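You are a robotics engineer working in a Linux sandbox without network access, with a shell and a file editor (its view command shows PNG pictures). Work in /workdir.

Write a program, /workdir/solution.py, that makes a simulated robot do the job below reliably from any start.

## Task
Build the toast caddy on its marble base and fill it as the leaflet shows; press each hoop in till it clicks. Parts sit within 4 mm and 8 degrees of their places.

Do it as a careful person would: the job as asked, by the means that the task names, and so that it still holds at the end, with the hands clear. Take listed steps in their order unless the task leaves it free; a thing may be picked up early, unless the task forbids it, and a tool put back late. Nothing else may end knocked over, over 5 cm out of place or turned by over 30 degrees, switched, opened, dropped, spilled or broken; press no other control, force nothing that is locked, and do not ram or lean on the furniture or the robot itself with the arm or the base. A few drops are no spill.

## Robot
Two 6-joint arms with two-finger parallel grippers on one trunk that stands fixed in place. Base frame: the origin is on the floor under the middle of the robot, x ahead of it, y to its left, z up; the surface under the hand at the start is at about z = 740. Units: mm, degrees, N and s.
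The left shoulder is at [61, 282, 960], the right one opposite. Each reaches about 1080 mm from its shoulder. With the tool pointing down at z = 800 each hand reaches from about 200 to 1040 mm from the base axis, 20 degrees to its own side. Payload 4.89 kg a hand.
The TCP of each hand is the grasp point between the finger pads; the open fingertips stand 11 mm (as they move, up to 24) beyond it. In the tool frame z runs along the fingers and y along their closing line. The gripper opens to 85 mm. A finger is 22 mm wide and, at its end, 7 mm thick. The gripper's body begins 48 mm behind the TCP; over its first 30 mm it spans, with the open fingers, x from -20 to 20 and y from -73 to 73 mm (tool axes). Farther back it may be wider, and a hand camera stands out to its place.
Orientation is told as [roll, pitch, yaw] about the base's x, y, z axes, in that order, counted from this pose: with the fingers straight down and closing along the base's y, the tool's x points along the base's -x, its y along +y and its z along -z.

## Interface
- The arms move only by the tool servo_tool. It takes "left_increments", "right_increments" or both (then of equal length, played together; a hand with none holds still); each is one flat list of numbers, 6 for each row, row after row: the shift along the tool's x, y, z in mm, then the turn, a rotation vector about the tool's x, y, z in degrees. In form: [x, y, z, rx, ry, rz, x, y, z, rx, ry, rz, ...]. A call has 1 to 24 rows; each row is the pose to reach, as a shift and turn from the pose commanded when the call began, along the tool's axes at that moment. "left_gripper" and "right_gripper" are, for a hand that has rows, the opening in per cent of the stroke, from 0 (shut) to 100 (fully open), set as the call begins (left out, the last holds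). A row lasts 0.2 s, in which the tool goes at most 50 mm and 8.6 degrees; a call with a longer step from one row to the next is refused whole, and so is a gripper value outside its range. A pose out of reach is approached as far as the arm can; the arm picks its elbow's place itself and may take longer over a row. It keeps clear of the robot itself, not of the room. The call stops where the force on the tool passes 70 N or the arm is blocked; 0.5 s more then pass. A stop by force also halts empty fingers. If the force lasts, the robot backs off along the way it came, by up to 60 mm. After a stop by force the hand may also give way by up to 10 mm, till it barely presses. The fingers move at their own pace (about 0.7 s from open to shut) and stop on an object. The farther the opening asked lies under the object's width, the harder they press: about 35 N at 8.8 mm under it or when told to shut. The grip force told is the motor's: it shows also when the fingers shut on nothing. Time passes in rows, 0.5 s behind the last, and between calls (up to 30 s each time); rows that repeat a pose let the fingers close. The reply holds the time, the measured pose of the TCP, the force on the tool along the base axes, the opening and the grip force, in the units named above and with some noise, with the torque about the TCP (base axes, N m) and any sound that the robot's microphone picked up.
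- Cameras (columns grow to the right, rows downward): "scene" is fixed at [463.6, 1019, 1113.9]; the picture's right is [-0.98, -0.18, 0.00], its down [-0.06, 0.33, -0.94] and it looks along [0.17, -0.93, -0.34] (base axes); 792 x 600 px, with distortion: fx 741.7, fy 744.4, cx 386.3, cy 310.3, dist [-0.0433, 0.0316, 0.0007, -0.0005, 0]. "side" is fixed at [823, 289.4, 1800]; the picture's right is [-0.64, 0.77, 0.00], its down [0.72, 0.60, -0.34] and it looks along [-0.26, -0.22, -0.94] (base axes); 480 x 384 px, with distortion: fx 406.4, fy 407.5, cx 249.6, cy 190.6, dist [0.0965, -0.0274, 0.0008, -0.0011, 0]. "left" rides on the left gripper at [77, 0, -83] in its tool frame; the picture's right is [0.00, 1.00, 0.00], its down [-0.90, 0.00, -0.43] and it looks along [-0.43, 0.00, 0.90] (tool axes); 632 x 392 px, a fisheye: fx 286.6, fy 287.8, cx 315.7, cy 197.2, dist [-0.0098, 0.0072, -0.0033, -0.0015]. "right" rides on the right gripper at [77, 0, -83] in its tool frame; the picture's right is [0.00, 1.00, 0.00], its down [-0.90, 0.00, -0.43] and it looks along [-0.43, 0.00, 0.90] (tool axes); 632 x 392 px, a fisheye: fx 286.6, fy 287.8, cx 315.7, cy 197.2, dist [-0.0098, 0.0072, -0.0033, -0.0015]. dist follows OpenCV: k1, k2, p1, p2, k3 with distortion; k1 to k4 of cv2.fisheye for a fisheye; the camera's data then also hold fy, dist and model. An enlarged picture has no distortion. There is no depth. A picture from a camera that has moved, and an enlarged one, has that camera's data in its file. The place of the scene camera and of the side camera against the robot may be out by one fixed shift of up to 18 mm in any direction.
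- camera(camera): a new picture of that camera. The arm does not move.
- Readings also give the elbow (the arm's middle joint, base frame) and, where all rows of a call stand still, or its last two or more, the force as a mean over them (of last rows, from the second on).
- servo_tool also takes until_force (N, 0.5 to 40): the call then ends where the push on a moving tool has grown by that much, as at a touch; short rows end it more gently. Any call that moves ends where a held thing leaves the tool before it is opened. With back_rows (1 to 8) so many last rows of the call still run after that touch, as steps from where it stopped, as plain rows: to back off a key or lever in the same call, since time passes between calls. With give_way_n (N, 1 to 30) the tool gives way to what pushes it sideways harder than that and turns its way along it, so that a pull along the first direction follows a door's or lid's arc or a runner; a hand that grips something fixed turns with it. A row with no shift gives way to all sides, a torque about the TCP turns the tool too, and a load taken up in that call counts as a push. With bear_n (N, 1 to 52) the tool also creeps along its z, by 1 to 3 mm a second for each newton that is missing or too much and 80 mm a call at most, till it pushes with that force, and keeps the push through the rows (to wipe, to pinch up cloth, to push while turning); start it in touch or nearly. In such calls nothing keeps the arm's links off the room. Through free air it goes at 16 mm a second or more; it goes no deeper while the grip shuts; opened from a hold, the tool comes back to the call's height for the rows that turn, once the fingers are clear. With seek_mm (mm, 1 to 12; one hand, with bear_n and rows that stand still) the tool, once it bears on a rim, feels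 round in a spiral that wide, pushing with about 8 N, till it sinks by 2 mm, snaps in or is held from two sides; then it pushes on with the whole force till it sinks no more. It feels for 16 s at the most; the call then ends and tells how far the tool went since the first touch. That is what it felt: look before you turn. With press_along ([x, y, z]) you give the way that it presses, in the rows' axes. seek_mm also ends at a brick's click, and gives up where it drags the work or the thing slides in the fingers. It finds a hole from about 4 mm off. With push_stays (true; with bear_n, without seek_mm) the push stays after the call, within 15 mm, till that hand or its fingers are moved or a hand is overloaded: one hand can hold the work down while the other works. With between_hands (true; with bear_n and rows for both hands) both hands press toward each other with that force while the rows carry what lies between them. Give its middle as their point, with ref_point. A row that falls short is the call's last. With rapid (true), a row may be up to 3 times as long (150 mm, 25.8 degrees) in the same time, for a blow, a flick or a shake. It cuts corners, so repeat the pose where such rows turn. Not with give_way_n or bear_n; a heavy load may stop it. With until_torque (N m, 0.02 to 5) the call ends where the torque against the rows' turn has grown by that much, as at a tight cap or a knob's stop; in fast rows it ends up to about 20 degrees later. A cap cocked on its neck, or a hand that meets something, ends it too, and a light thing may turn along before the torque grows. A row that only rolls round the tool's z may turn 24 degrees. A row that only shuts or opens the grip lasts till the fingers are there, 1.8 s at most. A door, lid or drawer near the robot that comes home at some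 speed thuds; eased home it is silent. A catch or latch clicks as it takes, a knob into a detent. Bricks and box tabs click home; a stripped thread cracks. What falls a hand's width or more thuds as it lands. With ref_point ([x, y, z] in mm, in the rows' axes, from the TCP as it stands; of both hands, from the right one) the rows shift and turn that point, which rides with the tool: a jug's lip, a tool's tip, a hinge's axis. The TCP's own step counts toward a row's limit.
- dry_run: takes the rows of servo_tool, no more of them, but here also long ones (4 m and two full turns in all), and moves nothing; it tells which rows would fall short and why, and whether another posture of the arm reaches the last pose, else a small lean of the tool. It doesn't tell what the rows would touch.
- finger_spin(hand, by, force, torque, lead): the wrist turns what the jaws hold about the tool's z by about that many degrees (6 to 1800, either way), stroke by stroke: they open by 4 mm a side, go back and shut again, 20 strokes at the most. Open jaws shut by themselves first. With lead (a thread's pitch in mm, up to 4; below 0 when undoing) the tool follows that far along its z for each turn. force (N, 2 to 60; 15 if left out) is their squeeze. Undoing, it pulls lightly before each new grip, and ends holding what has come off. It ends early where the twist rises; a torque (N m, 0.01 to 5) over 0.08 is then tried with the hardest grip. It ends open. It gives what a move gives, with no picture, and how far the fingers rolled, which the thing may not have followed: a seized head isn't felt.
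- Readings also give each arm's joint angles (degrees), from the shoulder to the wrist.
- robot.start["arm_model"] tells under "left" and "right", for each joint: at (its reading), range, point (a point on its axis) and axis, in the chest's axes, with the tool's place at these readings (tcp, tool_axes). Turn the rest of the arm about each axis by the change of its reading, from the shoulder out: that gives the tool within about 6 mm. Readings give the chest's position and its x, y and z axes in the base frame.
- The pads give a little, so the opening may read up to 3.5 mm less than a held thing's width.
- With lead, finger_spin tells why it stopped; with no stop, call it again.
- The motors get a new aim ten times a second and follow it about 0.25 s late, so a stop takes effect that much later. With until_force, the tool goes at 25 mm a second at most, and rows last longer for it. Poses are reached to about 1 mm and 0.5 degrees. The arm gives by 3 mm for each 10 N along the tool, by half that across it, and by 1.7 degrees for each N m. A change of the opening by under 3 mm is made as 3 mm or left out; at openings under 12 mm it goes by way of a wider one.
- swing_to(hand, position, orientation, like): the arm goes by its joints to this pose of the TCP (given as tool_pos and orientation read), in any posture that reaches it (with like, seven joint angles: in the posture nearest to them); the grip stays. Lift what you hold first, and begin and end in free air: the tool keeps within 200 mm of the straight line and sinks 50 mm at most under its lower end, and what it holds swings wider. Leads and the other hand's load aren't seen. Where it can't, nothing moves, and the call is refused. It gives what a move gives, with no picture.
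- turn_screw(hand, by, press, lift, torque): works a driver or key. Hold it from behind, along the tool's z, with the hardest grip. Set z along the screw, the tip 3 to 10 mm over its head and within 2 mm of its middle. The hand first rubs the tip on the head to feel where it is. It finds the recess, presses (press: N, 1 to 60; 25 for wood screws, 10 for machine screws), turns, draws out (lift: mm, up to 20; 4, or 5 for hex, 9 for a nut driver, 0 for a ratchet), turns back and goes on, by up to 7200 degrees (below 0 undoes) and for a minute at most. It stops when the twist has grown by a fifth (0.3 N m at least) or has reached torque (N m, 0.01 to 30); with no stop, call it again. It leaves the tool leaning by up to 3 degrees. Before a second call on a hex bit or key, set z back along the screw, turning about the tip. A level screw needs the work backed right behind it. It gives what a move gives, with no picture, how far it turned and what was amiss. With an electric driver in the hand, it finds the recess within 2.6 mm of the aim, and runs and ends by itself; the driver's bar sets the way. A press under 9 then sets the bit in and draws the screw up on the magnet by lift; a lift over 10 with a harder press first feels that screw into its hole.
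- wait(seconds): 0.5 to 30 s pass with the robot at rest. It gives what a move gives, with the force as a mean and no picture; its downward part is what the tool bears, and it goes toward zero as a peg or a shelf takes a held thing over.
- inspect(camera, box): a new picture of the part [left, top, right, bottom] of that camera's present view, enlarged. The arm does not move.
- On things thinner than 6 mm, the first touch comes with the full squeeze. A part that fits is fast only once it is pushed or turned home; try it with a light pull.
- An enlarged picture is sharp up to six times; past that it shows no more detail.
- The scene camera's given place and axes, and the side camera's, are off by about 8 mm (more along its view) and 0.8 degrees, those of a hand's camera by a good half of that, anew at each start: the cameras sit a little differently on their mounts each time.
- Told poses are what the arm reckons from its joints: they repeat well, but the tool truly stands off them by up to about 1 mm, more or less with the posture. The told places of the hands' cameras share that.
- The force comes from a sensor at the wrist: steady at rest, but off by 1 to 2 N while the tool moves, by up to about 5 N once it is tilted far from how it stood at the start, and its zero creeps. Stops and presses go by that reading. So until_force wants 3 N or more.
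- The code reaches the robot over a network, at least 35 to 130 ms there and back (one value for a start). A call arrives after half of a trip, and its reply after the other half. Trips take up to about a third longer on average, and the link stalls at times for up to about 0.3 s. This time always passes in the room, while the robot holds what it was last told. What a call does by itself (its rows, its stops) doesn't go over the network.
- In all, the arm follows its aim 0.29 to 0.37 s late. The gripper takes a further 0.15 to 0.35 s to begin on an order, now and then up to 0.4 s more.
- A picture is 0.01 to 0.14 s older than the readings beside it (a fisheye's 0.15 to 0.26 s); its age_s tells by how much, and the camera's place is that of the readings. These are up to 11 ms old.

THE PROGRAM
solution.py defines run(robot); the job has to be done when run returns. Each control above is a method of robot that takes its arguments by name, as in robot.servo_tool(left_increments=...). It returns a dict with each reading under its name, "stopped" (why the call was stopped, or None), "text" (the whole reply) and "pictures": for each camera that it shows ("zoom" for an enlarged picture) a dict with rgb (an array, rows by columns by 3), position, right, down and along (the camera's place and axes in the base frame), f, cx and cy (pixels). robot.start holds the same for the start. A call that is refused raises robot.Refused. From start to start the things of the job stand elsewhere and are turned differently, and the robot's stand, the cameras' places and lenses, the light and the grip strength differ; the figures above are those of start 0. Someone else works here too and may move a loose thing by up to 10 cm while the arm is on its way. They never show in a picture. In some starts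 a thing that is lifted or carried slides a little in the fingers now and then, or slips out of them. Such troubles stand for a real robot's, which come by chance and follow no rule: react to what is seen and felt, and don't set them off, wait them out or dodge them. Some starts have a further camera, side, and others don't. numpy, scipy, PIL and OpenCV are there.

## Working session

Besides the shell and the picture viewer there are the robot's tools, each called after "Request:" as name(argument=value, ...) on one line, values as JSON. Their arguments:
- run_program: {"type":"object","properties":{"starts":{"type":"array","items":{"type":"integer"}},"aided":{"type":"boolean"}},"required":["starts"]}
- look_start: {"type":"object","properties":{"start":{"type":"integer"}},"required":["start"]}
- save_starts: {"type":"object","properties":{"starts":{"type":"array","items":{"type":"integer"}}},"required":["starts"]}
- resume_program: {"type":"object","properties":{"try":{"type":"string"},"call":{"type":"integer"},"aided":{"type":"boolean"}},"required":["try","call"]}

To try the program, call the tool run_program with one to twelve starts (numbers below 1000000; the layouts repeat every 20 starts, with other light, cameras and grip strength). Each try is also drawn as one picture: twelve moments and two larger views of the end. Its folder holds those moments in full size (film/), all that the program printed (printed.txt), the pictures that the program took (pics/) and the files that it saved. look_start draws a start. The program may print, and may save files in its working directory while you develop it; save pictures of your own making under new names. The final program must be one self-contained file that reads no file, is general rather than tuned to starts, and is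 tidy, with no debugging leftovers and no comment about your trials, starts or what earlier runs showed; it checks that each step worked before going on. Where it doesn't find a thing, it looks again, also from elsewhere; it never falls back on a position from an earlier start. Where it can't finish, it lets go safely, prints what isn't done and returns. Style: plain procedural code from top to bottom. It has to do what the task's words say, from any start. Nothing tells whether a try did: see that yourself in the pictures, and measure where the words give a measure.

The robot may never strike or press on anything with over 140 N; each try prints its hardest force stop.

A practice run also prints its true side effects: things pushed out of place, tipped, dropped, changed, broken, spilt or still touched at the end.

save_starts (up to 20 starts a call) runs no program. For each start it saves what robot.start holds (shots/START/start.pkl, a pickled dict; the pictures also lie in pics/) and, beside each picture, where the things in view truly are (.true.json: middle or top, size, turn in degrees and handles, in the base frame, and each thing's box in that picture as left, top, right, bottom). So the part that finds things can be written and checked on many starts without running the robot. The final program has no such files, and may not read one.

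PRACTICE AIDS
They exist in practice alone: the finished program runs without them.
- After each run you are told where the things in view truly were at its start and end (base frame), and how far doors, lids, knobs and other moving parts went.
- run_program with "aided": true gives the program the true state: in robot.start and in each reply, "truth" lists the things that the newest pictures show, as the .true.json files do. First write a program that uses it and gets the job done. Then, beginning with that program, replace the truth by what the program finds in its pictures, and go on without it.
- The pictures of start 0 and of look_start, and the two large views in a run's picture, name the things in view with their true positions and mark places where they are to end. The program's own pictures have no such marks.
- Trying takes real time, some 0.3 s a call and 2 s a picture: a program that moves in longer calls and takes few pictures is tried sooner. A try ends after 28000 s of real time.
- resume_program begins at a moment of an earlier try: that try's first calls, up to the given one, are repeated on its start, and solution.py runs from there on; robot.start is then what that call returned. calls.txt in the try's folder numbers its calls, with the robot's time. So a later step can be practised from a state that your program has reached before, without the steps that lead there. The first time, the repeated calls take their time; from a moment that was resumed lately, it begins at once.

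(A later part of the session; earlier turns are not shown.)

Request:
run_program(starts=[0,1,2,5,9,13,15,17,18,19], aided=true)

```text
start 0: the program ran to its end; ended at 477 s after 291 calls; force stops 0; side effects: none; picture: runs/015_start0/film.png
truly, at the start (base frame, mm): marble caddy base middle [670.0, 97.0, 751.0], turned -4.0 degrees; red jam pot middle [499.0, 416.0, 762.0], turned -93.0 degrees; blue butter pot middle [599.0, 571.0, 762.0], turned -144.0 degrees; toast triangle middle [675.0, -106.0, 788.0], turned 0.0 degrees; toast triangle middle [675.0, -172.0, 788.0], turned 0.0 degrees; toast triangle middle [675.0, -238.0, 788.0], turned 0.0 degrees; toast triangle middle [675.0, -304.0, 788.0], turned 0.0 degrees; copper hoop middle [634.0, 485.0, 783.0], turned 0.0 degrees; copper hoop middle [634.0, 435.0, 783.0], turned 0.0 degrees; copper hoop middle [634.0, 385.0, 783.0], turned 0.0 degrees; copper hoop middle [634.0, 335.0, 783.0], turned 0.0 degrees; copper hoop middle [634.0, 285.0, 783.0], turned 0.0 degrees; blue cooling board middle [694.0, -205.0, 759.0], turned -90.0 degrees; black parts board middle [694.0, 385.0, 752.0], turned -90.0 degrees; napkin middle [676.0, -470.0, 763.0], its own corners [[683.0, -485.0, 741.0], [739.0, -551.0, 745.0], [752.0, -479.0, 771.0], [557.0, -383.0, 743.0]], 23% lying open; leaflet middle [959.0, 113.0, 873.0], turned -93.0 degrees
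truly, at the end (base frame, mm): marble caddy base middle [669.0, 96.0, 751.0], turned -4.0 degrees; red jam pot middle [663.0, 13.0, 768.0], turned 57.0 degrees; blue butter pot middle [675.0, 180.0, 768.0], turned 163.0 degrees; toast triangle middle [670.0, 133.0, 800.0], turned -4.0 degrees; toast triangle middle [668.0, 109.0, 800.0], turned -4.0 degrees; toast triangle middle [666.0, 85.0, 800.0], turned -4.0 degrees; toast triangle middle [664.0, 62.0, 800.0], turned -4.0 degrees; copper hoop middle [666.0, 48.0, 779.0], turned -4.0 degrees; copper hoop middle [667.0, 72.0, 779.0], turned -5.0 degrees; copper hoop middle [669.0, 96.0, 779.0], turned -4.0 degrees; copper hoop middle [671.0, 120.0, 779.0], turned -4.0 degrees; copper hoop middle [673.0, 144.0, 779.0], turned -4.0 degrees; napkin middle [676.0, -470.0, 763.0], its own corners [[683.0, -485.0, 741.0], [739.0, -551.0, 745.0], [752.0, -479.0, 771.0], [557.0, -383.0, 743.0]], 23% lying open; black parts board middle [694.0, 385.0, 752.0], turned -90.0 degrees

start 1: the program ran to its end; ended at 471 s after 310 calls; force stops 0; side effects: none; picture: runs/015_start1/film.png
truly, at the start (base frame, mm): marble caddy base middle [654.0, -17.0, 751.0], turned 2.0 degrees; red jam pot middle [776.0, 102.0, 762.0], turned 2.0 degrees; blue butter pot middle [775.0, 313.0, 772.0], turned 8.0 degrees; toast triangle middle [674.0, -207.0, 788.0], turned 0.0 degrees; toast triangle middle [674.0, -273.0, 788.0], turned 0.0 degrees; toast triangle middle [674.0, -339.0, 788.0], turned 0.0 degrees; toast triangle middle [674.0, -405.0, 788.0], turned 0.0 degrees; copper hoop middle [623.0, 396.0, 783.0], turned 1.0 degrees; copper hoop middle [625.0, 346.0, 783.0], turned 1.0 degrees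; copper hoop middle [626.0, 296.0, 783.0], turned 1.0 degrees; copper hoop middle [627.0, 246.0, 783.0], turned 1.0 degrees; copper hoop middle [628.0, 196.0, 783.0], turned 1.0 degrees; black parts board middle [686.0, 297.0, 752.0], turned -89.0 degrees; blue cooling board middle [693.0, -306.0, 759.0], turned -90.0 degrees; napkin middle [676.0, -570.0, 763.0], its own corners [[683.0, -585.0, 741.0], [739.0, -651.0, 745.0], [752.0, -579.0, 771.0], [557.0, -483.0, 743.0]], 23% lying open; leaflet middle [954.0, -4.0, 873.0], turned -90.0 degrees
truly, at the end (base frame, mm): marble caddy base middle [653.0, -17.0, 751.0], turned 2.0 degrees; red jam pot middle [776.0, 102.0, 762.0], turned 2.0 degrees; blue butter pot middle [649.0, 66.0, 768.0], turned -79.0 degrees; toast triangle middle [650.0, 20.0, 800.0], turned 3.0 degrees; toast triangle middle [651.0, -3.0, 800.0], turned 3.0 degrees; toast triangle middle [652.0, -28.0, 800.0], turned 3.0 degrees; toast triangle middle [653.0, -51.0, 800.0], turned 3.0 degrees; copper hoop middle [654.0, -41.0, 779.0], turned 3.0 degrees; copper hoop middle [433.0, 77.0, 742.0], turned 43.0 degrees; copper hoop middle [653.0, -17.0, 779.0], turned 2.0 degrees; copper hoop middle [652.0, 7.0, 779.0], turned 2.0 degrees; copper hoop middle [651.0, 31.0, 779.0], turned 2.0 degrees; napkin middle [676.0, -570.0, 763.0], its own corners [[683.0, -585.0, 741.0], [739.0, -651.0, 745.0], [752.0, -579.0, 771.0], [557.0, -483.0, 743.0]], 23% lying open; black parts board middle [686.0, 297.0, 752.0], turned -89.0 degrees; blue cooling board middle [693.0, -306.0, 759.0], turned -90.0 degrees
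50 hoop 1: the hoop slipped out of the fingers
153 hoop 3: the hoop does not go in
194 hoop 4: the hoop slipped out of the fingers
245 hoop 5: no hoop is to be seen
249 hoop 5: no hoop is to be seen
252 hoop 5: no hoop is to be seen
255 hoop 5: no hoop is to be seen
259 hoop 5: no hoop is to be seen
259 not done: hoop 5
332 jam pot: the pot is not where it was
335 jam pot: the arm does not get where it should
336 jam pot: the arm does not get where it should
337 jam pot: the arm does not get where it should
338 jam pot: the arm does not get where it should
338 not done: jam pot

start 2: the program ran to its end; ended at 442 s after 286 calls; force stops 0; side effects: none; picture: runs/015_start2/film.png
truly, at the start (base frame, mm): marble caddy base middle [586.0, -71.0, 751.0], turned 2.0 degrees; red jam pot middle [539.0, 416.0, 767.0], turned -171.0 degrees; blue butter pot middle [687.0, 360.0, 772.0], turned 22.0 degrees; toast triangle middle [575.0, -256.0, 788.0], turned 0.0 degrees; toast triangle middle [575.0, -322.0, 788.0], turned 0.0 degrees; toast triangle middle [575.0, -388.0, 788.0], turned 0.0 degrees; toast triangle middle [575.0, -454.0, 788.0], turned 0.0 degrees; copper hoop middle [531.0, 349.0, 783.0], turned -3.0 degrees; copper hoop middle [529.0, 299.0, 783.0], turned -3.0 degrees; copper hoop middle [526.0, 249.0, 783.0], turned -3.0 degrees; copper hoop middle [523.0, 199.0, 783.0], turned -3.0 degrees; copper hoop middle [520.0, 149.0, 783.0], turned -3.0 degrees; blue cooling board middle [594.0, -355.0, 759.0], turned -90.0 degrees; black parts board middle [586.0, 246.0, 752.0], turned -93.0 degrees; napkin middle [576.0, -620.0, 763.0], its own corners [[583.0, -635.0, 741.0], [639.0, -701.0, 745.0], [652.0, -629.0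, 771.0], [457.0, -533.0, 743.0]], 23% lying open; leaflet middle [858.0, -53.0, 873.0], turned -90.0 degrees
truly, at the end (base frame, mm): marble caddy base middle [586.0, -72.0, 751.0], turned 2.0 degrees; red jam pot middle [588.0, -156.0, 768.0], turned -79.0 degrees; blue butter pot middle [583.0, 10.0, 768.0], turned -65.0 degrees; toast triangle middle [583.0, -34.0, 800.0], turned 2.0 degrees; toast triangle middle [584.0, -59.0, 800.0], turned 3.0 degrees; toast triangle middle [586.0, -83.0, 800.0], turned 2.0 degrees; toast triangle middle [585.0, -106.0, 800.0], turned 2.0 degrees; copper hoop middle [587.0, -120.0, 779.0], turned 2.0 degrees; copper hoop middle [586.0, -96.0, 779.0], turned 2.0 degrees; copper hoop middle [586.0, -72.0, 779.0], turned 2.0 degrees; copper hoop middle [585.0, -48.0, 779.0], turned 2.0 degrees; copper hoop middle [584.0, -24.0, 779.0], turned 2.0 degrees; napkin middle [576.0, -620.0, 763.0], its own corners [[583.0, -635.0, 741.0], [639.0, -701.0, 745.0], [652.0, -629.0, 771.0], [457.0, -533.0, 743.0]], 23% lying open; blue cooling board middle [594.0, -355.0, 759.0], turned -90.0 degrees; black parts board middle [586.0, 246.0, 752.0], turned -93.0 degrees

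start 5: the program ran to its end; ended at 460 s after 277 calls; force stops 0; side effects: none; picture: runs/015_start5/film.png
truly, at the start (base frame, mm): marble caddy base middle [648.0, -54.0, 751.0], turned -2.0 degrees; red jam pot middle [533.0, -30.0, 762.0], turned 81.0 degrees; blue butter pot middle [603.0, 404.0, 767.0], turned 153.0 degrees; toast triangle middle [610.0, -249.0, 788.0], turned -4.0 degrees; toast triangle middle [605.0, -315.0, 788.0], turned -4.0 degrees; toast triangle middle [600.0, -380.0, 788.0], turned -4.0 degrees; toast triangle middle [596.0, -446.0, 788.0], turned -4.0 degrees; copper hoop middle [584.0, 335.0, 783.0], turned 0.0 degrees; copper hoop middle [584.0, 285.0, 783.0], turned 0.0 degrees; copper hoop middle [584.0, 235.0, 783.0], turned 0.0 degrees; copper hoop middle [584.0, 185.0, 783.0], turned 0.0 degrees; copper hoop middle [584.0, 135.0, 783.0], turned 0.0 degrees; blue cooling board middle [622.0, -349.0, 759.0], turned -94.0 degrees; black parts board middle [644.0, 235.0, 752.0], turned -90.0 degrees; napkin middle [627.0, -620.0, 763.0], its own corners [[633.0, -635.0, 741.0], [690.0, -701.0, 745.0], [702.0, -629.0, 771.0], [507.0, -533.0, 743.0]], 23% lying open
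truly, at the end (base frame, mm): marble caddy base middle [648.0, -54.0, 751.0], turned -2.0 degrees; red jam pot middle [644.0, -138.0, 768.0], turned 169.0 degrees; blue butter pot middle [651.0, 30.0, 768.0], turned 61.0 degrees; toast triangle middle [649.0, -17.0, 800.0], turned -1.0 degrees; toast triangle middle [648.0, -41.0, 800.0], turned -1.0 degrees; toast triangle middle [648.0, -65.0, 800.0], turned -2.0 degrees; toast triangle middle [646.0, -89.0, 800.0], turned -1.0 degrees; copper hoop middle [646.0, -102.0, 779.0], turned -2.0 degrees; copper hoop middle [647.0, -78.0, 779.0], turned -2.0 degrees; copper hoop middle [648.0, -54.0, 779.0], turned -2.0 degrees; copper hoop middle [649.0, -30.0, 779.0], turned -2.0 degrees; copper hoop middle [650.0, -6.0, 779.0], turned -2.0 degrees; napkin middle [627.0, -620.0, 763.0], its own corners [[633.0, -635.0, 741.0], [690.0, -701.0, 745.0], [702.0, -629.0, 771.0], [507.0, -533.0, 743.0]], 23% lying open; blue cooling board middle [622.0, -349.0, 759.0], turned -94.0 degrees; black parts board middle [644.0, 235.0, 752.0], turned -90.0 degrees

start 9: the program ran to its end; ended at 468 s after 289 calls; force stops 0; side effects: none; picture: runs/015_start9/film.png
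truly, at the start (base frame, mm): marble caddy base middle [598.0, 51.0, 751.0], turned -18.0 degrees; red jam pot middle [759.0, 23.0, 762.0], turned 3.0 degrees; blue butter pot middle [446.0, 405.0, 762.0], turned -95.0 degrees; toast triangle middle [625.0, -156.0, 788.0], turned 0.0 degrees; toast triangle middle [625.0, -222.0, 788.0], turned 0.0 degrees; toast triangle middle [625.0, -288.0, 788.0], turned 0.0 degrees; toast triangle middle [625.0, -354.0, 788.0], turned 0.0 degrees; copper hoop middle [582.0, 465.0, 783.0], turned -2.0 degrees; copper hoop middle [580.0, 415.0, 783.0], turned -2.0 degrees; copper hoop middle [578.0, 365.0, 783.0], turned -2.0 degrees; copper hoop middle [576.0, 315.0, 783.0], turned -2.0 degrees; copper hoop middle [574.0, 265.0, 783.0], turned -2.0 degrees; black parts board middle [638.0, 363.0, 752.0], turned -92.0 degrees; blue cooling board middle [644.0, -255.0, 759.0], turned -90.0 degrees; napkin middle [626.0, -520.0, 763.0], its own corners [[633.0, -535.0, 741.0], [689.0, -601.0, 745.0], [702.0, -529.0, 771.0], [507.0, -433.0, 743.0]], 23% lying open; leaflet middle [900.0, 56.0, 873.0], turned -90.0 degrees
truly, at the end (base frame, mm): marble caddy base middle [597.0, 51.0, 751.0], turned -18.0 degrees; red jam pot middle [572.0, -29.0, 768.0], turned 77.0 degrees; blue butter pot middle [446.0, 405.0, 762.0], turned -95.0 degrees; toast triangle middle [609.0, 86.0, 800.0], turned -18.0 degrees; toast triangle middle [601.0, 63.0, 800.0], turned -18.0 degrees; toast triangle middle [593.0, 41.0, 800.0], turned -18.0 degrees; toast triangle middle [585.0, 18.0, 800.0], turned -18.0 degrees; copper hoop middle [582.0, 5.0, 779.0], turned -18.0 degrees; copper hoop middle [590.0, 28.0, 779.0], turned -18.0 degrees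; copper hoop middle [597.0, 51.0, 779.0], turned -18.0 degrees; copper hoop middle [605.0, 74.0, 779.0], turned -18.0 degrees; copper hoop middle [612.0, 96.0, 779.0], turned -18.0 degrees; napkin middle [626.0, -520.0, 763.0], its own corners [[633.0, -535.0, 741.0], [689.0, -601.0, 745.0], [702.0, -529.0, 771.0], [507.0, -433.0, 743.0]], 23% lying open; black parts board middle [638.0, 363.0, 752.0], turned -92.0 degrees; blue cooling board middle [644.0, -255.0, 759.0], turned -90.0 degrees
224 butter pot: the arm does not get where it should
236 butter pot: the arm does not get where it should
248 butter pot: the arm does not get where it should
260 butter pot: the arm does not get where it should
272 butter pot: the arm does not get where it should
272 not done: butter pot
314 jam pot: the pot does not go in

start 13: the program ran to its end; ended at 495 s after 303 calls; force stops 0; side effects: none; picture: runs/015_start13/film.png
truly, at the start (base frame, mm): marble caddy base middle [697.0, 94.0, 751.0], turned -34.0 degrees; red jam pot middle [853.0, 375.0, 768.0], turned -51.0 degrees; blue butter pot middle [769.0, 391.0, 772.0], turned 87.0 degrees; toast triangle middle [653.0, -103.0, 788.0], turned -1.0 degrees; toast triangle middle [652.0, -169.0, 788.0], turned -1.0 degrees; toast triangle middle [651.0, -235.0, 788.0], turned -1.0 degrees; toast triangle middle [651.0, -301.0, 788.0], turned -1.0 degrees; copper hoop middle [626.0, 485.0, 783.0], turned 0.0 degrees; copper hoop middle [627.0, 435.0, 783.0], turned 0.0 degrees; copper hoop middle [627.0, 385.0, 783.0], turned 0.0 degrees; copper hoop middle [627.0, 335.0, 783.0], turned 0.0 degrees; copper hoop middle [627.0, 285.0, 783.0], turned 0.0 degrees; black parts board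 middle [687.0, 385.0, 752.0], turned -90.0 degrees; blue cooling board middle [671.0, -202.0, 759.0], turned -91.0 degrees; leaflet middle [964.0, 113.0, 873.0], turned -91.0 degrees; napkin middle [676.0, -470.0, 763.0], its own corners [[683.0, -485.0, 741.0], [739.0, -551.0, 745.0], [752.0, -479.0, 771.0], [557.0, -383.0, 743.0]], 23% lying open
truly, at the end (base frame, mm): marble caddy base middle [697.0, 94.0, 751.0], turned -34.0 degrees; red jam pot middle [649.0, 25.0, 768.0], turned 7.0 degrees; blue butter pot middle [744.0, 163.0, 768.0], turned -38.0 degrees; toast triangle middle [718.0, 123.0, 800.0], turned -34.0 degrees; toast triangle middle [704.0, 104.0, 800.0], turned -33.0 degrees; toast triangle middle [690.0, 86.0, 800.0], turned -33.0 degrees; toast triangle middle [677.0, 65.0, 800.0], turned -33.0 degrees; copper hoop middle [670.0, 54.0, 779.0], turned -34.0 degrees; copper hoop middle [683.0, 74.0, 779.0], turned -35.0 degrees; copper hoop middle [697.0, 94.0, 779.0], turned -34.0 degrees; copper hoop middle [710.0, 114.0, 779.0], turned -35.0 degrees; copper hoop middle [724.0, 134.0, 779.0], turned -34.0 degrees; napkin middle [676.0, -470.0, 763.0], its own corners [[683.0, -485.0, 741.0], [739.0, -551.0, 745.0], [752.0, -479.0, 771.0], [557.0, -383.0, 743.0]], 23% lying open; black parts board middle [687.0, 385.0, 752.0], turned -90.0 degrees
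260 butter pot: the pot is not where it was

start 15: the program ran to its end; ended at 481 s after 298 calls; force stops 0; side effects: none; picture: runs/015_start15/film.png
truly, at the start (base frame, mm): marble caddy base middle [704.0, 95.0, 751.0], turned -6.0 degrees; red jam pot middle [567.0, 354.0, 768.0], turned 168.0 degrees; blue butter pot middle [851.0, 145.0, 762.0], turned -79.0 degrees; toast triangle middle [725.0, -106.0, 788.0], turned 0.0 degrees; toast triangle middle [725.0, -172.0, 788.0], turned 0.0 degrees; toast triangle middle [725.0, -238.0, 788.0], turned 0.0 degrees; toast triangle middle [725.0, -304.0, 788.0], turned 0.0 degrees; copper hoop middle [665.0, 488.0, 783.0], turned 3.0 degrees; copper hoop middle [668.0, 439.0, 783.0], turned 3.0 degrees; copper hoop middle [671.0, 389.0, 783.0], turned 3.0 degrees; copper hoop middle [674.0, 339.0, 783.0], turned 3.0 degrees; copper hoop middle [677.0, 289.0, 783.0], turned 4.0 degrees; black parts board middle [731.0, 392.0, 752.0], turned -87.0 degrees; blue cooling board middle [744.0, -205.0, 759.0], turned -90.0 degrees; napkin middle [726.0, -470.0, 763.0], its own corners [[733.0, -485.0, 741.0], [789.0, -551.0, 745.0], [802.0, -479.0, 771.0], [607.0, -383.0, 743.0]], 23% lying open; leaflet middle [996.0, 90.0, 873.0], turned -90.0 degrees
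truly, at the end (base frame, mm): marble caddy base middle [704.0, 95.0, 751.0], turned -6.0 degrees; red jam pot middle [696.0, 12.0, 768.0], turned -106.0 degrees; blue butter pot middle [714.0, 178.0, 768.0], turned -176.0 degrees; toast triangle middle [708.0, 131.0, 800.0], turned -5.0 degrees; toast triangle middle [706.0, 107.0, 800.0], turned -6.0 degrees; toast triangle middle [703.0, 83.0, 800.0], turned -6.0 degrees; toast triangle middle [701.0, 59.0, 800.0], turned -6.0 degrees; copper hoop middle [699.0, 47.0, 779.0], turned -6.0 degrees; copper hoop middle [702.0, 71.0, 779.0], turned -6.0 degrees; copper hoop middle [704.0, 95.0, 779.0], turned -7.0 degrees; copper hoop middle [707.0, 119.0, 779.0], turned -6.0 degrees; copper hoop middle [710.0, 143.0, 779.0], turned -6.0 degrees; napkin middle [726.0, -470.0, 763.0], its own corners [[733.0, -485.0, 741.0], [789.0, -551.0, 745.0], [802.0, -479.0, 771.0], [607.0, -383.0, 743.0]], 23% lying open; black parts board middle [731.0, 392.0, 752.0], turned -87.0 degrees
154 hoop 3: the hoop does not go in

start 17: the program ran to its end; ended at 403 s after 264 calls; force stops 0; side effects: none; picture: runs/015_start17/film.png
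truly, at the start (base frame, mm): marble caddy base middle [615.0, 51.0, 751.0], turned -2.0 degrees; red jam pot middle [729.0, 424.0, 772.0], turned 32.0 degrees; blue butter pot middle [715.0, 149.0, 762.0], turned 5.0 degrees; toast triangle middle [605.0, -153.0, 788.0], turned 1.0 degrees; toast triangle middle [607.0, -219.0, 788.0], turned 1.0 degrees; toast triangle middle [608.0, -285.0, 788.0], turned 1.0 degrees; toast triangle middle [610.0, -351.0, 788.0], turned 1.0 degrees; copper hoop middle [584.0, 435.0, 783.0], turned 0.0 degrees; copper hoop middle [584.0, 385.0, 783.0], turned 0.0 degrees; copper hoop middle [584.0, 335.0, 783.0], turned 0.0 degrees; copper hoop middle [584.0, 285.0, 783.0], turned 0.0 degrees; copper hoop middle [584.0, 235.0, 783.0], turned 0.0 degrees; blue cooling board middle [626.0, -252.0, 759.0], turned -89.0 degrees; black parts board middle [644.0, 335.0, 752.0], turned -90.0 degrees; napkin middle [627.0, -520.0, 763.0], its own corners [[633.0, -535.0, 741.0], [690.0, -601.0, 745.0], [702.0, -529.0, 771.0], [507.0, -433.0, 743.0]], 23% lying open
truly, at the end (base frame, mm): marble caddy base middle [615.0, 51.0, 751.0], turned -2.0 degrees; red jam pot middle [612.0, -32.0, 768.0], turned 119.0 degrees; blue butter pot middle [715.0, 149.0, 762.0], turned 5.0 degrees; toast triangle middle [617.0, 88.0, 800.0], turned -1.0 degrees; toast triangle middle [616.0, 64.0, 800.0], turned -1.0 degrees; toast triangle middle [614.0, 41.0, 800.0], turned -1.0 degrees; toast triangle middle [613.0, 17.0, 800.0], turned 0.0 degrees; copper hoop middle [614.0, 3.0, 779.0], turned -2.0 degrees; copper hoop middle [614.0, 27.0, 779.0], turned -2.0 degrees; copper hoop middle [615.0, 51.0, 779.0], turned -2.0 degrees; copper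 hoop middle [616.0, 75.0, 779.0], turned -2.0 degrees; copper hoop middle [616.0, 99.0, 779.0], turned -2.0 degrees; napkin middle [627.0, -520.0, 763.0], its own corners [[633.0, -535.0, 741.0], [690.0, -601.0, 745.0], [702.0, -529.0, 771.0], [507.0, -433.0, 743.0]], 23% lying open; black parts board middle [644.0, 335.0, 752.0], turned -90.0 degrees; blue cooling board middle [626.0, -252.0, 759.0], turned -89.0 degrees
222 butter pot: the arm does not get where it should
222 butter pot: the arm does not get where it should
223 butter pot: the arm does not get where it should
224 butter pot: the arm does not get where it should
225 butter pot: the arm does not get where it should
225 not done: butter pot

start 18: the program ran to its end; ended at 442 s after 281 calls; force stops 0; side effects: none; picture: runs/015_start18/film.png
truly, at the start (base frame, mm): marble caddy base middle [625.0, 76.0, 751.0], turned -3.0 degrees; red jam pot middle [650.0, 543.0, 767.0], turned -86.0 degrees; blue butter pot middle [736.0, 150.0, 762.0], turned -88.0 degrees; toast triangle middle [625.0, -106.0, 788.0], turned 0.0 degrees; toast triangle middle [625.0, -172.0, 788.0], turned 0.0 degrees; toast triangle middle [625.0, -238.0, 788.0], turned 0.0 degrees; toast triangle middle [625.0, -304.0, 788.0], turned 0.0 degrees; copper hoop middle [576.0, 476.0, 783.0], turned -2.0 degrees; copper hoop middle [574.0, 426.0, 783.0], turned -2.0 degrees; copper hoop middle [573.0, 376.0, 783.0], turned -2.0 degrees; copper hoop middle [572.0, 326.0, 783.0], turned -2.0 degrees; copper hoop middle [570.0, 276.0, 783.0], turned -2.0 degrees; black parts board middle [633.0, 374.0, 752.0], turned -92.0 degrees; blue cooling board middle [644.0, -205.0, 759.0], turned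 -90.0 degrees; napkin middle [626.0, -470.0, 763.0], its own corners [[633.0, -485.0, 741.0], [689.0, -551.0, 745.0], [702.0, -479.0, 771.0], [507.0, -383.0, 743.0]], 23% lying open; leaflet middle [915.0, 65.0, 873.0], turned -89.0 degrees
truly, at the end (base frame, mm): marble caddy base middle [625.0, 76.0, 751.0], turned -2.0 degrees; red jam pot middle [621.0, -7.0, 768.0], turned 4.0 degrees; blue butter pot middle [628.0, 159.0, 768.0], turned 180.0 degrees; toast triangle middle [626.0, 113.0, 800.0], turned -2.0 degrees; toast triangle middle [624.0, 89.0, 800.0], turned -2.0 degrees; toast triangle middle [624.0, 65.0, 800.0], turned -2.0 degrees; toast triangle middle [622.0, 41.0, 800.0], turned -2.0 degrees; copper hoop middle [623.0, 28.0, 779.0], turned -2.0 degrees; copper hoop middle [624.0, 52.0, 779.0], turned -2.0 degrees; copper hoop middle [625.0, 76.0, 779.0], turned -2.0 degrees; copper hoop middle [626.0, 100.0, 779.0], turned -2.0 degrees; copper hoop middle [627.0, 124.0, 779.0], turned -2.0 degrees; napkin middle [626.0, -470.0, 763.0], its own corners [[633.0, -485.0, 741.0], [689.0, -551.0, 745.0], [702.0, -479.0, 771.0], [507.0, -383.0, 743.0]], 23% lying open; black parts board middle [633.0, 374.0, 752.0], turned -92.0 degrees; blue cooling board middle [644.0, -205.0, 759.0], turned -90.0 degrees

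start 19: the program ran to its end; ended at 460 s after 280 calls; force stops 0; side effects: none; picture: runs/015_start19/film.png
truly, at the start (base frame, mm): marble caddy base middle [573.0, -63.0, 751.0], turned 9.0 degrees; red jam pot middle [685.0, -159.0, 762.0], turned 77.0 degrees; blue butter pot middle [716.0, 261.0, 772.0], turned 38.0 degrees; toast triangle middle [575.0, -256.0, 788.0], turned 0.0 degrees; toast triangle middle [575.0, -322.0, 788.0], turned 0.0 degrees; toast triangle middle [575.0, -388.0, 788.0], turned 0.0 degrees; toast triangle middle [575.0, -454.0, 788.0], turned 0.0 degrees; copper hoop middle [525.0, 328.0, 783.0], turned 1.0 degrees; copper hoop middle [527.0, 278.0, 783.0], turned 1.0 degrees; copper hoop middle [528.0, 228.0, 783.0], turned 1.0 degrees; copper hoop middle [529.0, 178.0, 783.0], turned 1.0 degrees; copper hoop middle [531.0, 128.0, 783.0], turned 1.0 degrees; blue cooling board middle [594.0, -355.0, 759.0], turned -90.0 degrees; black parts board middle [588.0, 230.0, 752.0], turned -89.0 degrees; napkin middle [577.0, -620.0, 763.0], its own corners [[583.0, -635.0, 741.0], [640.0, -701.0, 745.0], [652.0, -629.0, 771.0], [457.0, -533.0, 743.0]], 23% lying open; leaflet middle [862.0, -48.0, 873.0], turned -88.0 degrees
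truly, at the end (base frame, mm): marble caddy base middle [573.0, -63.0, 751.0], turned 9.0 degrees; red jam pot middle [586.0, -145.0, 768.0], turned 179.0 degrees; blue butter pot middle [559.0, 19.0, 768.0], turned -42.0 degrees; toast triangle middle [566.0, -27.0, 800.0], turned 9.0 degrees; toast triangle middle [569.0, -51.0, 800.0], turned 10.0 degrees; toast triangle middle [573.0, -75.0, 800.0], turned 10.0 degrees; toast triangle middle [577.0, -100.0, 800.0], turned 9.0 degrees; copper hoop middle [580.0, -110.0, 779.0], turned 9.0 degrees; copper hoop middle [577.0, -87.0, 779.0], turned 9.0 degrees; copper hoop middle [573.0, -63.0, 779.0], turned 9.0 degrees; copper hoop middle [569.0, -39.0, 779.0], turned 9.0 degrees; copper hoop middle [565.0, -16.0, 779.0], turned 10.0 degrees; napkin middle [577.0, -620.0, 763.0], its own corners [[583.0, -635.0, 741.0], [640.0, -701.0, 745.0], [652.0, -629.0, 771.0], [457.0, -533.0, 743.0]], 23% lying open; blue cooling board middle [594.0, -355.0, 759.0], turned -90.0 degrees; black parts board middle [588.0, 230.0, 752.0], turned -89.0 degrees
```

```bash
cd /workdir && ls src dev runs | head -100 && wc -l src/*.py && cat build.sh
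```

```text
dev:
e1.py
e2.py
e3.py
e4.py
gaps.py
lib0.py
lib1.py
mkresume.py
off.py
potfits.py
prof.py
show.py
t1.py
t2.py
t3.py
t4.py
t5.py
t6.py
t7.py
t8.py
t9.py
t_cal.py
t_col.py
x_toast.py

runs:
002_start1
003_start3
004_start3
005_start10
005_start11
005_start12
005_start6
005_start7
005_start8
007_start3
008_start3
009_start3
010_start0
010_start1
010_start4
010_start9
011_start4
012_start4
013_start3
013_start4
013_start6
013_start7
014_start4
015_start0
015_start1
015_start13
015_start15
015_start17
015_start18
015_start19
015_start2
015_start5
015_start9

src:
a_head.py
b_motion.py
c_vision.py
d_find.py
e_task.py
x_debug.py
y_tmp.py
  129 src/a_head.py
  164 src/b_motion.py
  532 src/c_vision.py
  214 src/d_find.py
  303 src/e_task.py
   61 src/x_debug.py
    9 src/y_tmp.py
 1412 total
#!/bin/bash
# build.sh [final]
cd /workdir; if [ "$1" = final ]; then cat src/[a-w]*.py > solution.py; else cat src/[a-z]*.py > solution.py; fi; python3 -m py_compile solution.py && wc -l solution.py
```

```bash
cd /workdir && cat src/a_head.py src/b_motion.py
```

```text
"""Builds the toast caddy as the leaflet shows: five hoops, two pots, four slices of toast.

Parts are found with the hand cameras: roughly by matching their plan in a picture laid flat on
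the table, then exactly by fitting their outline to the edges in enlarged pictures.
A pose is a pair (position, rotation matrix) in the base frame; units are mm, degrees and N.
"""
from functools import partial

import cv2
import numpy as np
from scipy.ndimage import gaussian_filter1d, maximum_filter1d
from scipy.spatial.transform import Rotation

# ---------------------------------------------------------------- sizes of the parts

TABLE_Z = 740.0
BOARD_HEIGHT = 10.0
BASE_SIZE = (95.0, 226.0, 22.0)
STAND_SIZE = (90.0, 260.0, 14.0)
STAND_PITCH = 50.0
HOOP_PITCH = 24.0
HOOP_SPAN = 60.0
HOOP_HEIGHT = 66.5
HOOP_BEND = 18.0
WIRE = 5.0
HOLE_RADIUS = 2.95
HOLE_DEPTH = 16.0
WELL_OFFSET = 83.0
WELL_DEPTH = 16.0
WELL_RADIUS = 22.7
POT_SIZE = 44.0
MOUTH_RADIUS = 19.5
TOAST_THICKNESS = 11.5
TOAST_HEIGHT = 76.0
TOAST_PEAK_X = 7.0
TOAST_PITCH = 66.0
TOAST_PROFILE = np.array([
    (-69.5, 0), (68, 0), (66.6, 17.4), (63.7, 28.9), (55.7, 42.2), (45.3, 50.8), (33.7, 59.6), (21.4, 68),
    (13.7, 73), (6.9, 75.5), (-0.9, 74.6), (-8.4, 69.4), (-20.7, 56), (-32.3, 42.2), (-40.1, 34),
    (-46.9, 24.5), (-51.1, 16.7), (-60.1, 9.3), (-66.8, 5.4)])

MARBLE_TINT = np.array([1.04, 1.0, 0.96])

HANDS = ("left", "right")
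STROKE = 85.0
UP = np.array([0.0, 0.0, 1.0])
DOWN = np.diag([-1.0, 1.0, -1.0])
# Balls (x, y, z, radius) in the tool's frame that cover the fingers, the camera, the gripper and the wrist.
HAND_BALLS = np.array([(0, 42, 0, 22), (0, -42, 0, 22), (0, 42, -45, 35), (0, -42, -45, 35), (77, 0, -83, 25),
                       (0, 0, -100, 48), (0, 0, -165, 55), (0, 0, -230, 60), (0, 0, -300, 95)], float)

state = {}


class Setback(Exception):
    """A step did not go as planned; it is tried again after a fresh look."""


# ---------------------------------------------------------------- geometry

def unit(vectors):
    return vectors / (np.linalg.norm(vectors, axis=-1, keepdims=True) + 1e-12)


def turn(vector):
    """The rotation matrix of a rotation vector."""
    return Rotation.from_rotvec(np.array(vector, float), degrees=True).as_matrix()


def turn_vector(rotation):
    return Rotation.from_matrix(rotation).as_rotvec(degrees=True)


def yawed(angle):
    return turn([0, 0, angle])


def heading(direction):
    return np.degrees(np.arctan2(direction[1], direction[0]))


def wrapped(angle, period=360.0):
    return (angle + period / 2) % period - period / 2


def angle_between(first, second):
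    return np.degrees(np.arccos(np.clip(unit(first) @ unit(second), -1, 1)))


def placed(pose, points):
    """Points given in the frame of the pose, in the outer frame."""
    return pose[0] + np.asarray(points, float) @ pose[1].T


def local(pose, points):
    return (np.asarray(points, float) - pose[0]) @ pose[1]


def compose(outer, inner):
    return placed(outer, inner[0]), outer[1] @ inner[1]


def inverse(pose):
    return -pose[0] @ pose[1], pose[1].T


def shifted(pose, offset):
    return placed(pose, offset), pose[1]


def box_corners(low, high):
    return np.array([(x, y, z) for x in (low[0], high[0]) for y in (low[1], high[1])
                     for z in (low[2], high[2])], float)


def fingertip_reach(opening):
    """How far the fingertips stand beyond the TCP: they swing on an arc as they shut."""
    return 24.0 - 13.0 * (max(opening - 8.0, 0.0) / (STROKE - 8.0)) ** 2.3



def frame_along(axis):
    """The least turn that takes z to the axis."""
    pivot = np.cross(UP, axis) + [1e-9, 0, 0]
    return turn(unit(pivot) * angle_between(UP, axis))


def on_table(point):
    return 330 < point[0] < 950 and abs(point[1]) < 720


# ---------------------------------------------------------------- moving the arms

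def command(control, **arguments):
    try:
        reply = getattr(state["robot"], control)(**arguments)
    except state["robot"].Refused as refusal:
        raise Setback(f"the robot refused a move ({refusal})")
    state["reply"].update(reply)
    return reply


def tool_pose(hand):
    angles = state["reply"][hand + "_orientation"]
    return (np.array(state["reply"][hand + "_tool_pos"], float),
            Rotation.from_euler("xyz", angles, degrees=True).as_matrix() @ DOWN)


def opening_of(hand):
    return state["reply"][hand + "_width"]


def grip_force(hand):
    return state["reply"][hand + "_gripper_force"]


def other(hand):
    return "right" if hand == "left" else "left"


def side_of(hand):
    return 1 if hand == "left" else -1


def servo(hand, rows, opening=None, **options):
    """Runs the rows. Returns whether they ended early at a touch."""
    options[hand + "_increments"] = [float(value) for value in np.ravel(rows)]
    if opening is not None:
        options[hand + "_gripper"] = float(np.clip(100 * opening / STROKE, 0, 100))
    reply = command("servo_tool", **options)
    stopped = reply["stopped"] or ""
    state["clicked"] |= any(word in str(reply.get("heard")) for word in ("snap", "click"))
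    for holder, (part, _) in list(state["held"].items()):
        if opening_of(holder) < part["width"] - 3.6 or (holder == hand and "left the tool" in stopped):
            state["last seen"] = held_pose(holder)[0]
            del state["held"][holder]
            raise Setback(f"the {part['kind']} slipped out of the fingers")
    if stopped and "until_force" not in options:
        raise Setback(stopped)
    return bool(stopped)


def held_pose(hand):
    return compose(tool_pose(hand), state["held"][hand][1])


def set_opening(hand, opening):
    servo(hand, [np.zeros(6)], opening)


def yaw_and_tilt(rotation):
    """A tool's orientation as a yaw, and the tilt away from pointing straight down that precedes it."""
    x, y, z, w = Rotation.from_matrix(rotation @ DOWN).as_quat()
    yaw = wrapped(np.degrees(2 * np.arctan2(z, w)))
    return yaw, turn_vector(yawed(-yaw) @ rotation @ DOWN)


def path_between(start, goal, step):
    """Poses on the straight way to the goal, easing in and out, without what is finer than the arm can do.
    The wrist never turns through the back, where its stop is."""
    shift = np.where(abs(goal[0] - start[0]) > 0.4, goal[0] - start[0], 0)
    rotation = goal[1] if np.linalg.norm(turn_vector(start[1].T @ goal[1])) > 0.45 else start[1]
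    (first_yaw, first_tilt), (last_yaw, last_tilt) = yaw_and_tilt(start[1]), yaw_and_tilt(rotation)
    angle = np.hypot(last_yaw - first_yaw, np.linalg.norm(last_tilt - first_tilt))
    count = int(np.ceil(max(np.linalg.norm(shift) / step, angle / 7.0, 1e-6)))
    shares = np.cumsum(np.convolve(np.ones(count) / count, [0.5, 0.5]))
    return [(start[0] + share * shift,
             yawed(first_yaw + share * (last_yaw - first_yaw))
             @ turn(first_tilt + share * (last_tilt - first_tilt)) @ DOWN) for share in [*shares, 1.0]]


def move(hand, goal, opening=None, step=40.0, **options):
    """Goes straight to the goal. Returns whether the move ended early at a touch."""
    path = path_between(tool_pose(hand), goal, step)
    for leg in np.array_split(np.arange(len(path)), int(np.ceil(len(path) / 22))):
        origin = inverse(tool_pose(hand))
        rows = [np.append(shift, turn_vector(rotation)) for shift, rotation in (compose(origin, path[i]) for i in leg)]
        if servo(hand, rows, opening, **options):
            return True
        if miss(hand, path[leg[-1]]) > 12:
            raise Setback("the arm does not get where it should")
        opening = None
    return False


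def miss(hand, goal):
    """How far the tool is from the goal, with a degree counted as a millimetre."""
    shift, rotation = compose(inverse(tool_pose(hand)), goal)
    return np.linalg.norm(np.append(shift, turn_vector(rotation)))


def settle(hand, goal, tolerance=1.3):
    for _ in range(2):
        if miss(hand, goal) > tolerance:
            move(hand, goal, step=15.0)
    if miss(hand, goal) > 3:
        raise Setback("the arm does not reach its goal")


def moved_by(hand, shift):
    position, rotation = tool_pose(hand)
    return position + shift, rotation


def feel(hand, goal, force=5.0):
    """Goes slowly to the goal. Returns whether it touched something on the way."""
    return move(hand, goal, step=5.0, until_force=force)


def back_off(hand, distance):
    move(hand, shifted(tool_pose(hand), (0, 0, -distance)), step=20.0)


def at_height(pose, z):
    return np.append(pose[0][:2], z), pose[1]


def clear_height(hand):
    """The TCP's height at which the hand and its load pass over all that stands on the table."""
    load = state["held"][hand][0]["height"] if hand in state["held"] else 0
    return state["table"] + 132 + load


def rise(hand, z=None):
    z = z or clear_height(hand)
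    if tool_pose(hand)[0][2] < z - 3:
        move(hand, at_height(tool_pose(hand), z), step=25.0)


def park(hand):
    goal = np.array([480.0, 500.0 * side_of(hand), state["table"] + 300]), DOWN
    if miss(hand, goal) > 10:
        rise(hand)
        move(hand, goal)


def hands_gap(first, second):
    """The room between two hands at these poses."""
    first, second = (placed(pose, HAND_BALLS[:, :3]) for pose in (first, second))
    radii = HAND_BALLS[:, 3]
    return np.min(np.linalg.norm(first[:, None] - second, axis=-1) - radii[:, None] - radii)


def travel(hand, goal, opening=None):
    """Goes to the goal, or over it where it lies low, without sweeping through things on the table.
    The other hand is parked first if it is in the way, or if the arms would cross."""
    rise(hand)
    over = at_height(goal, max(goal[0][2], clear_height(hand)))
    way = path_between(tool_pose(hand), over, 30.0) + path_between(over, goal, 30.0)
    neighbour = tool_pose(other(hand))
    if side_of(hand) * (goal[0][1] - neighbour[0][1]) < 30 or min(hands_gap(pose, neighbour) for pose in way) < 15:
        park(other(hand))
    move(hand, over, opening)
```

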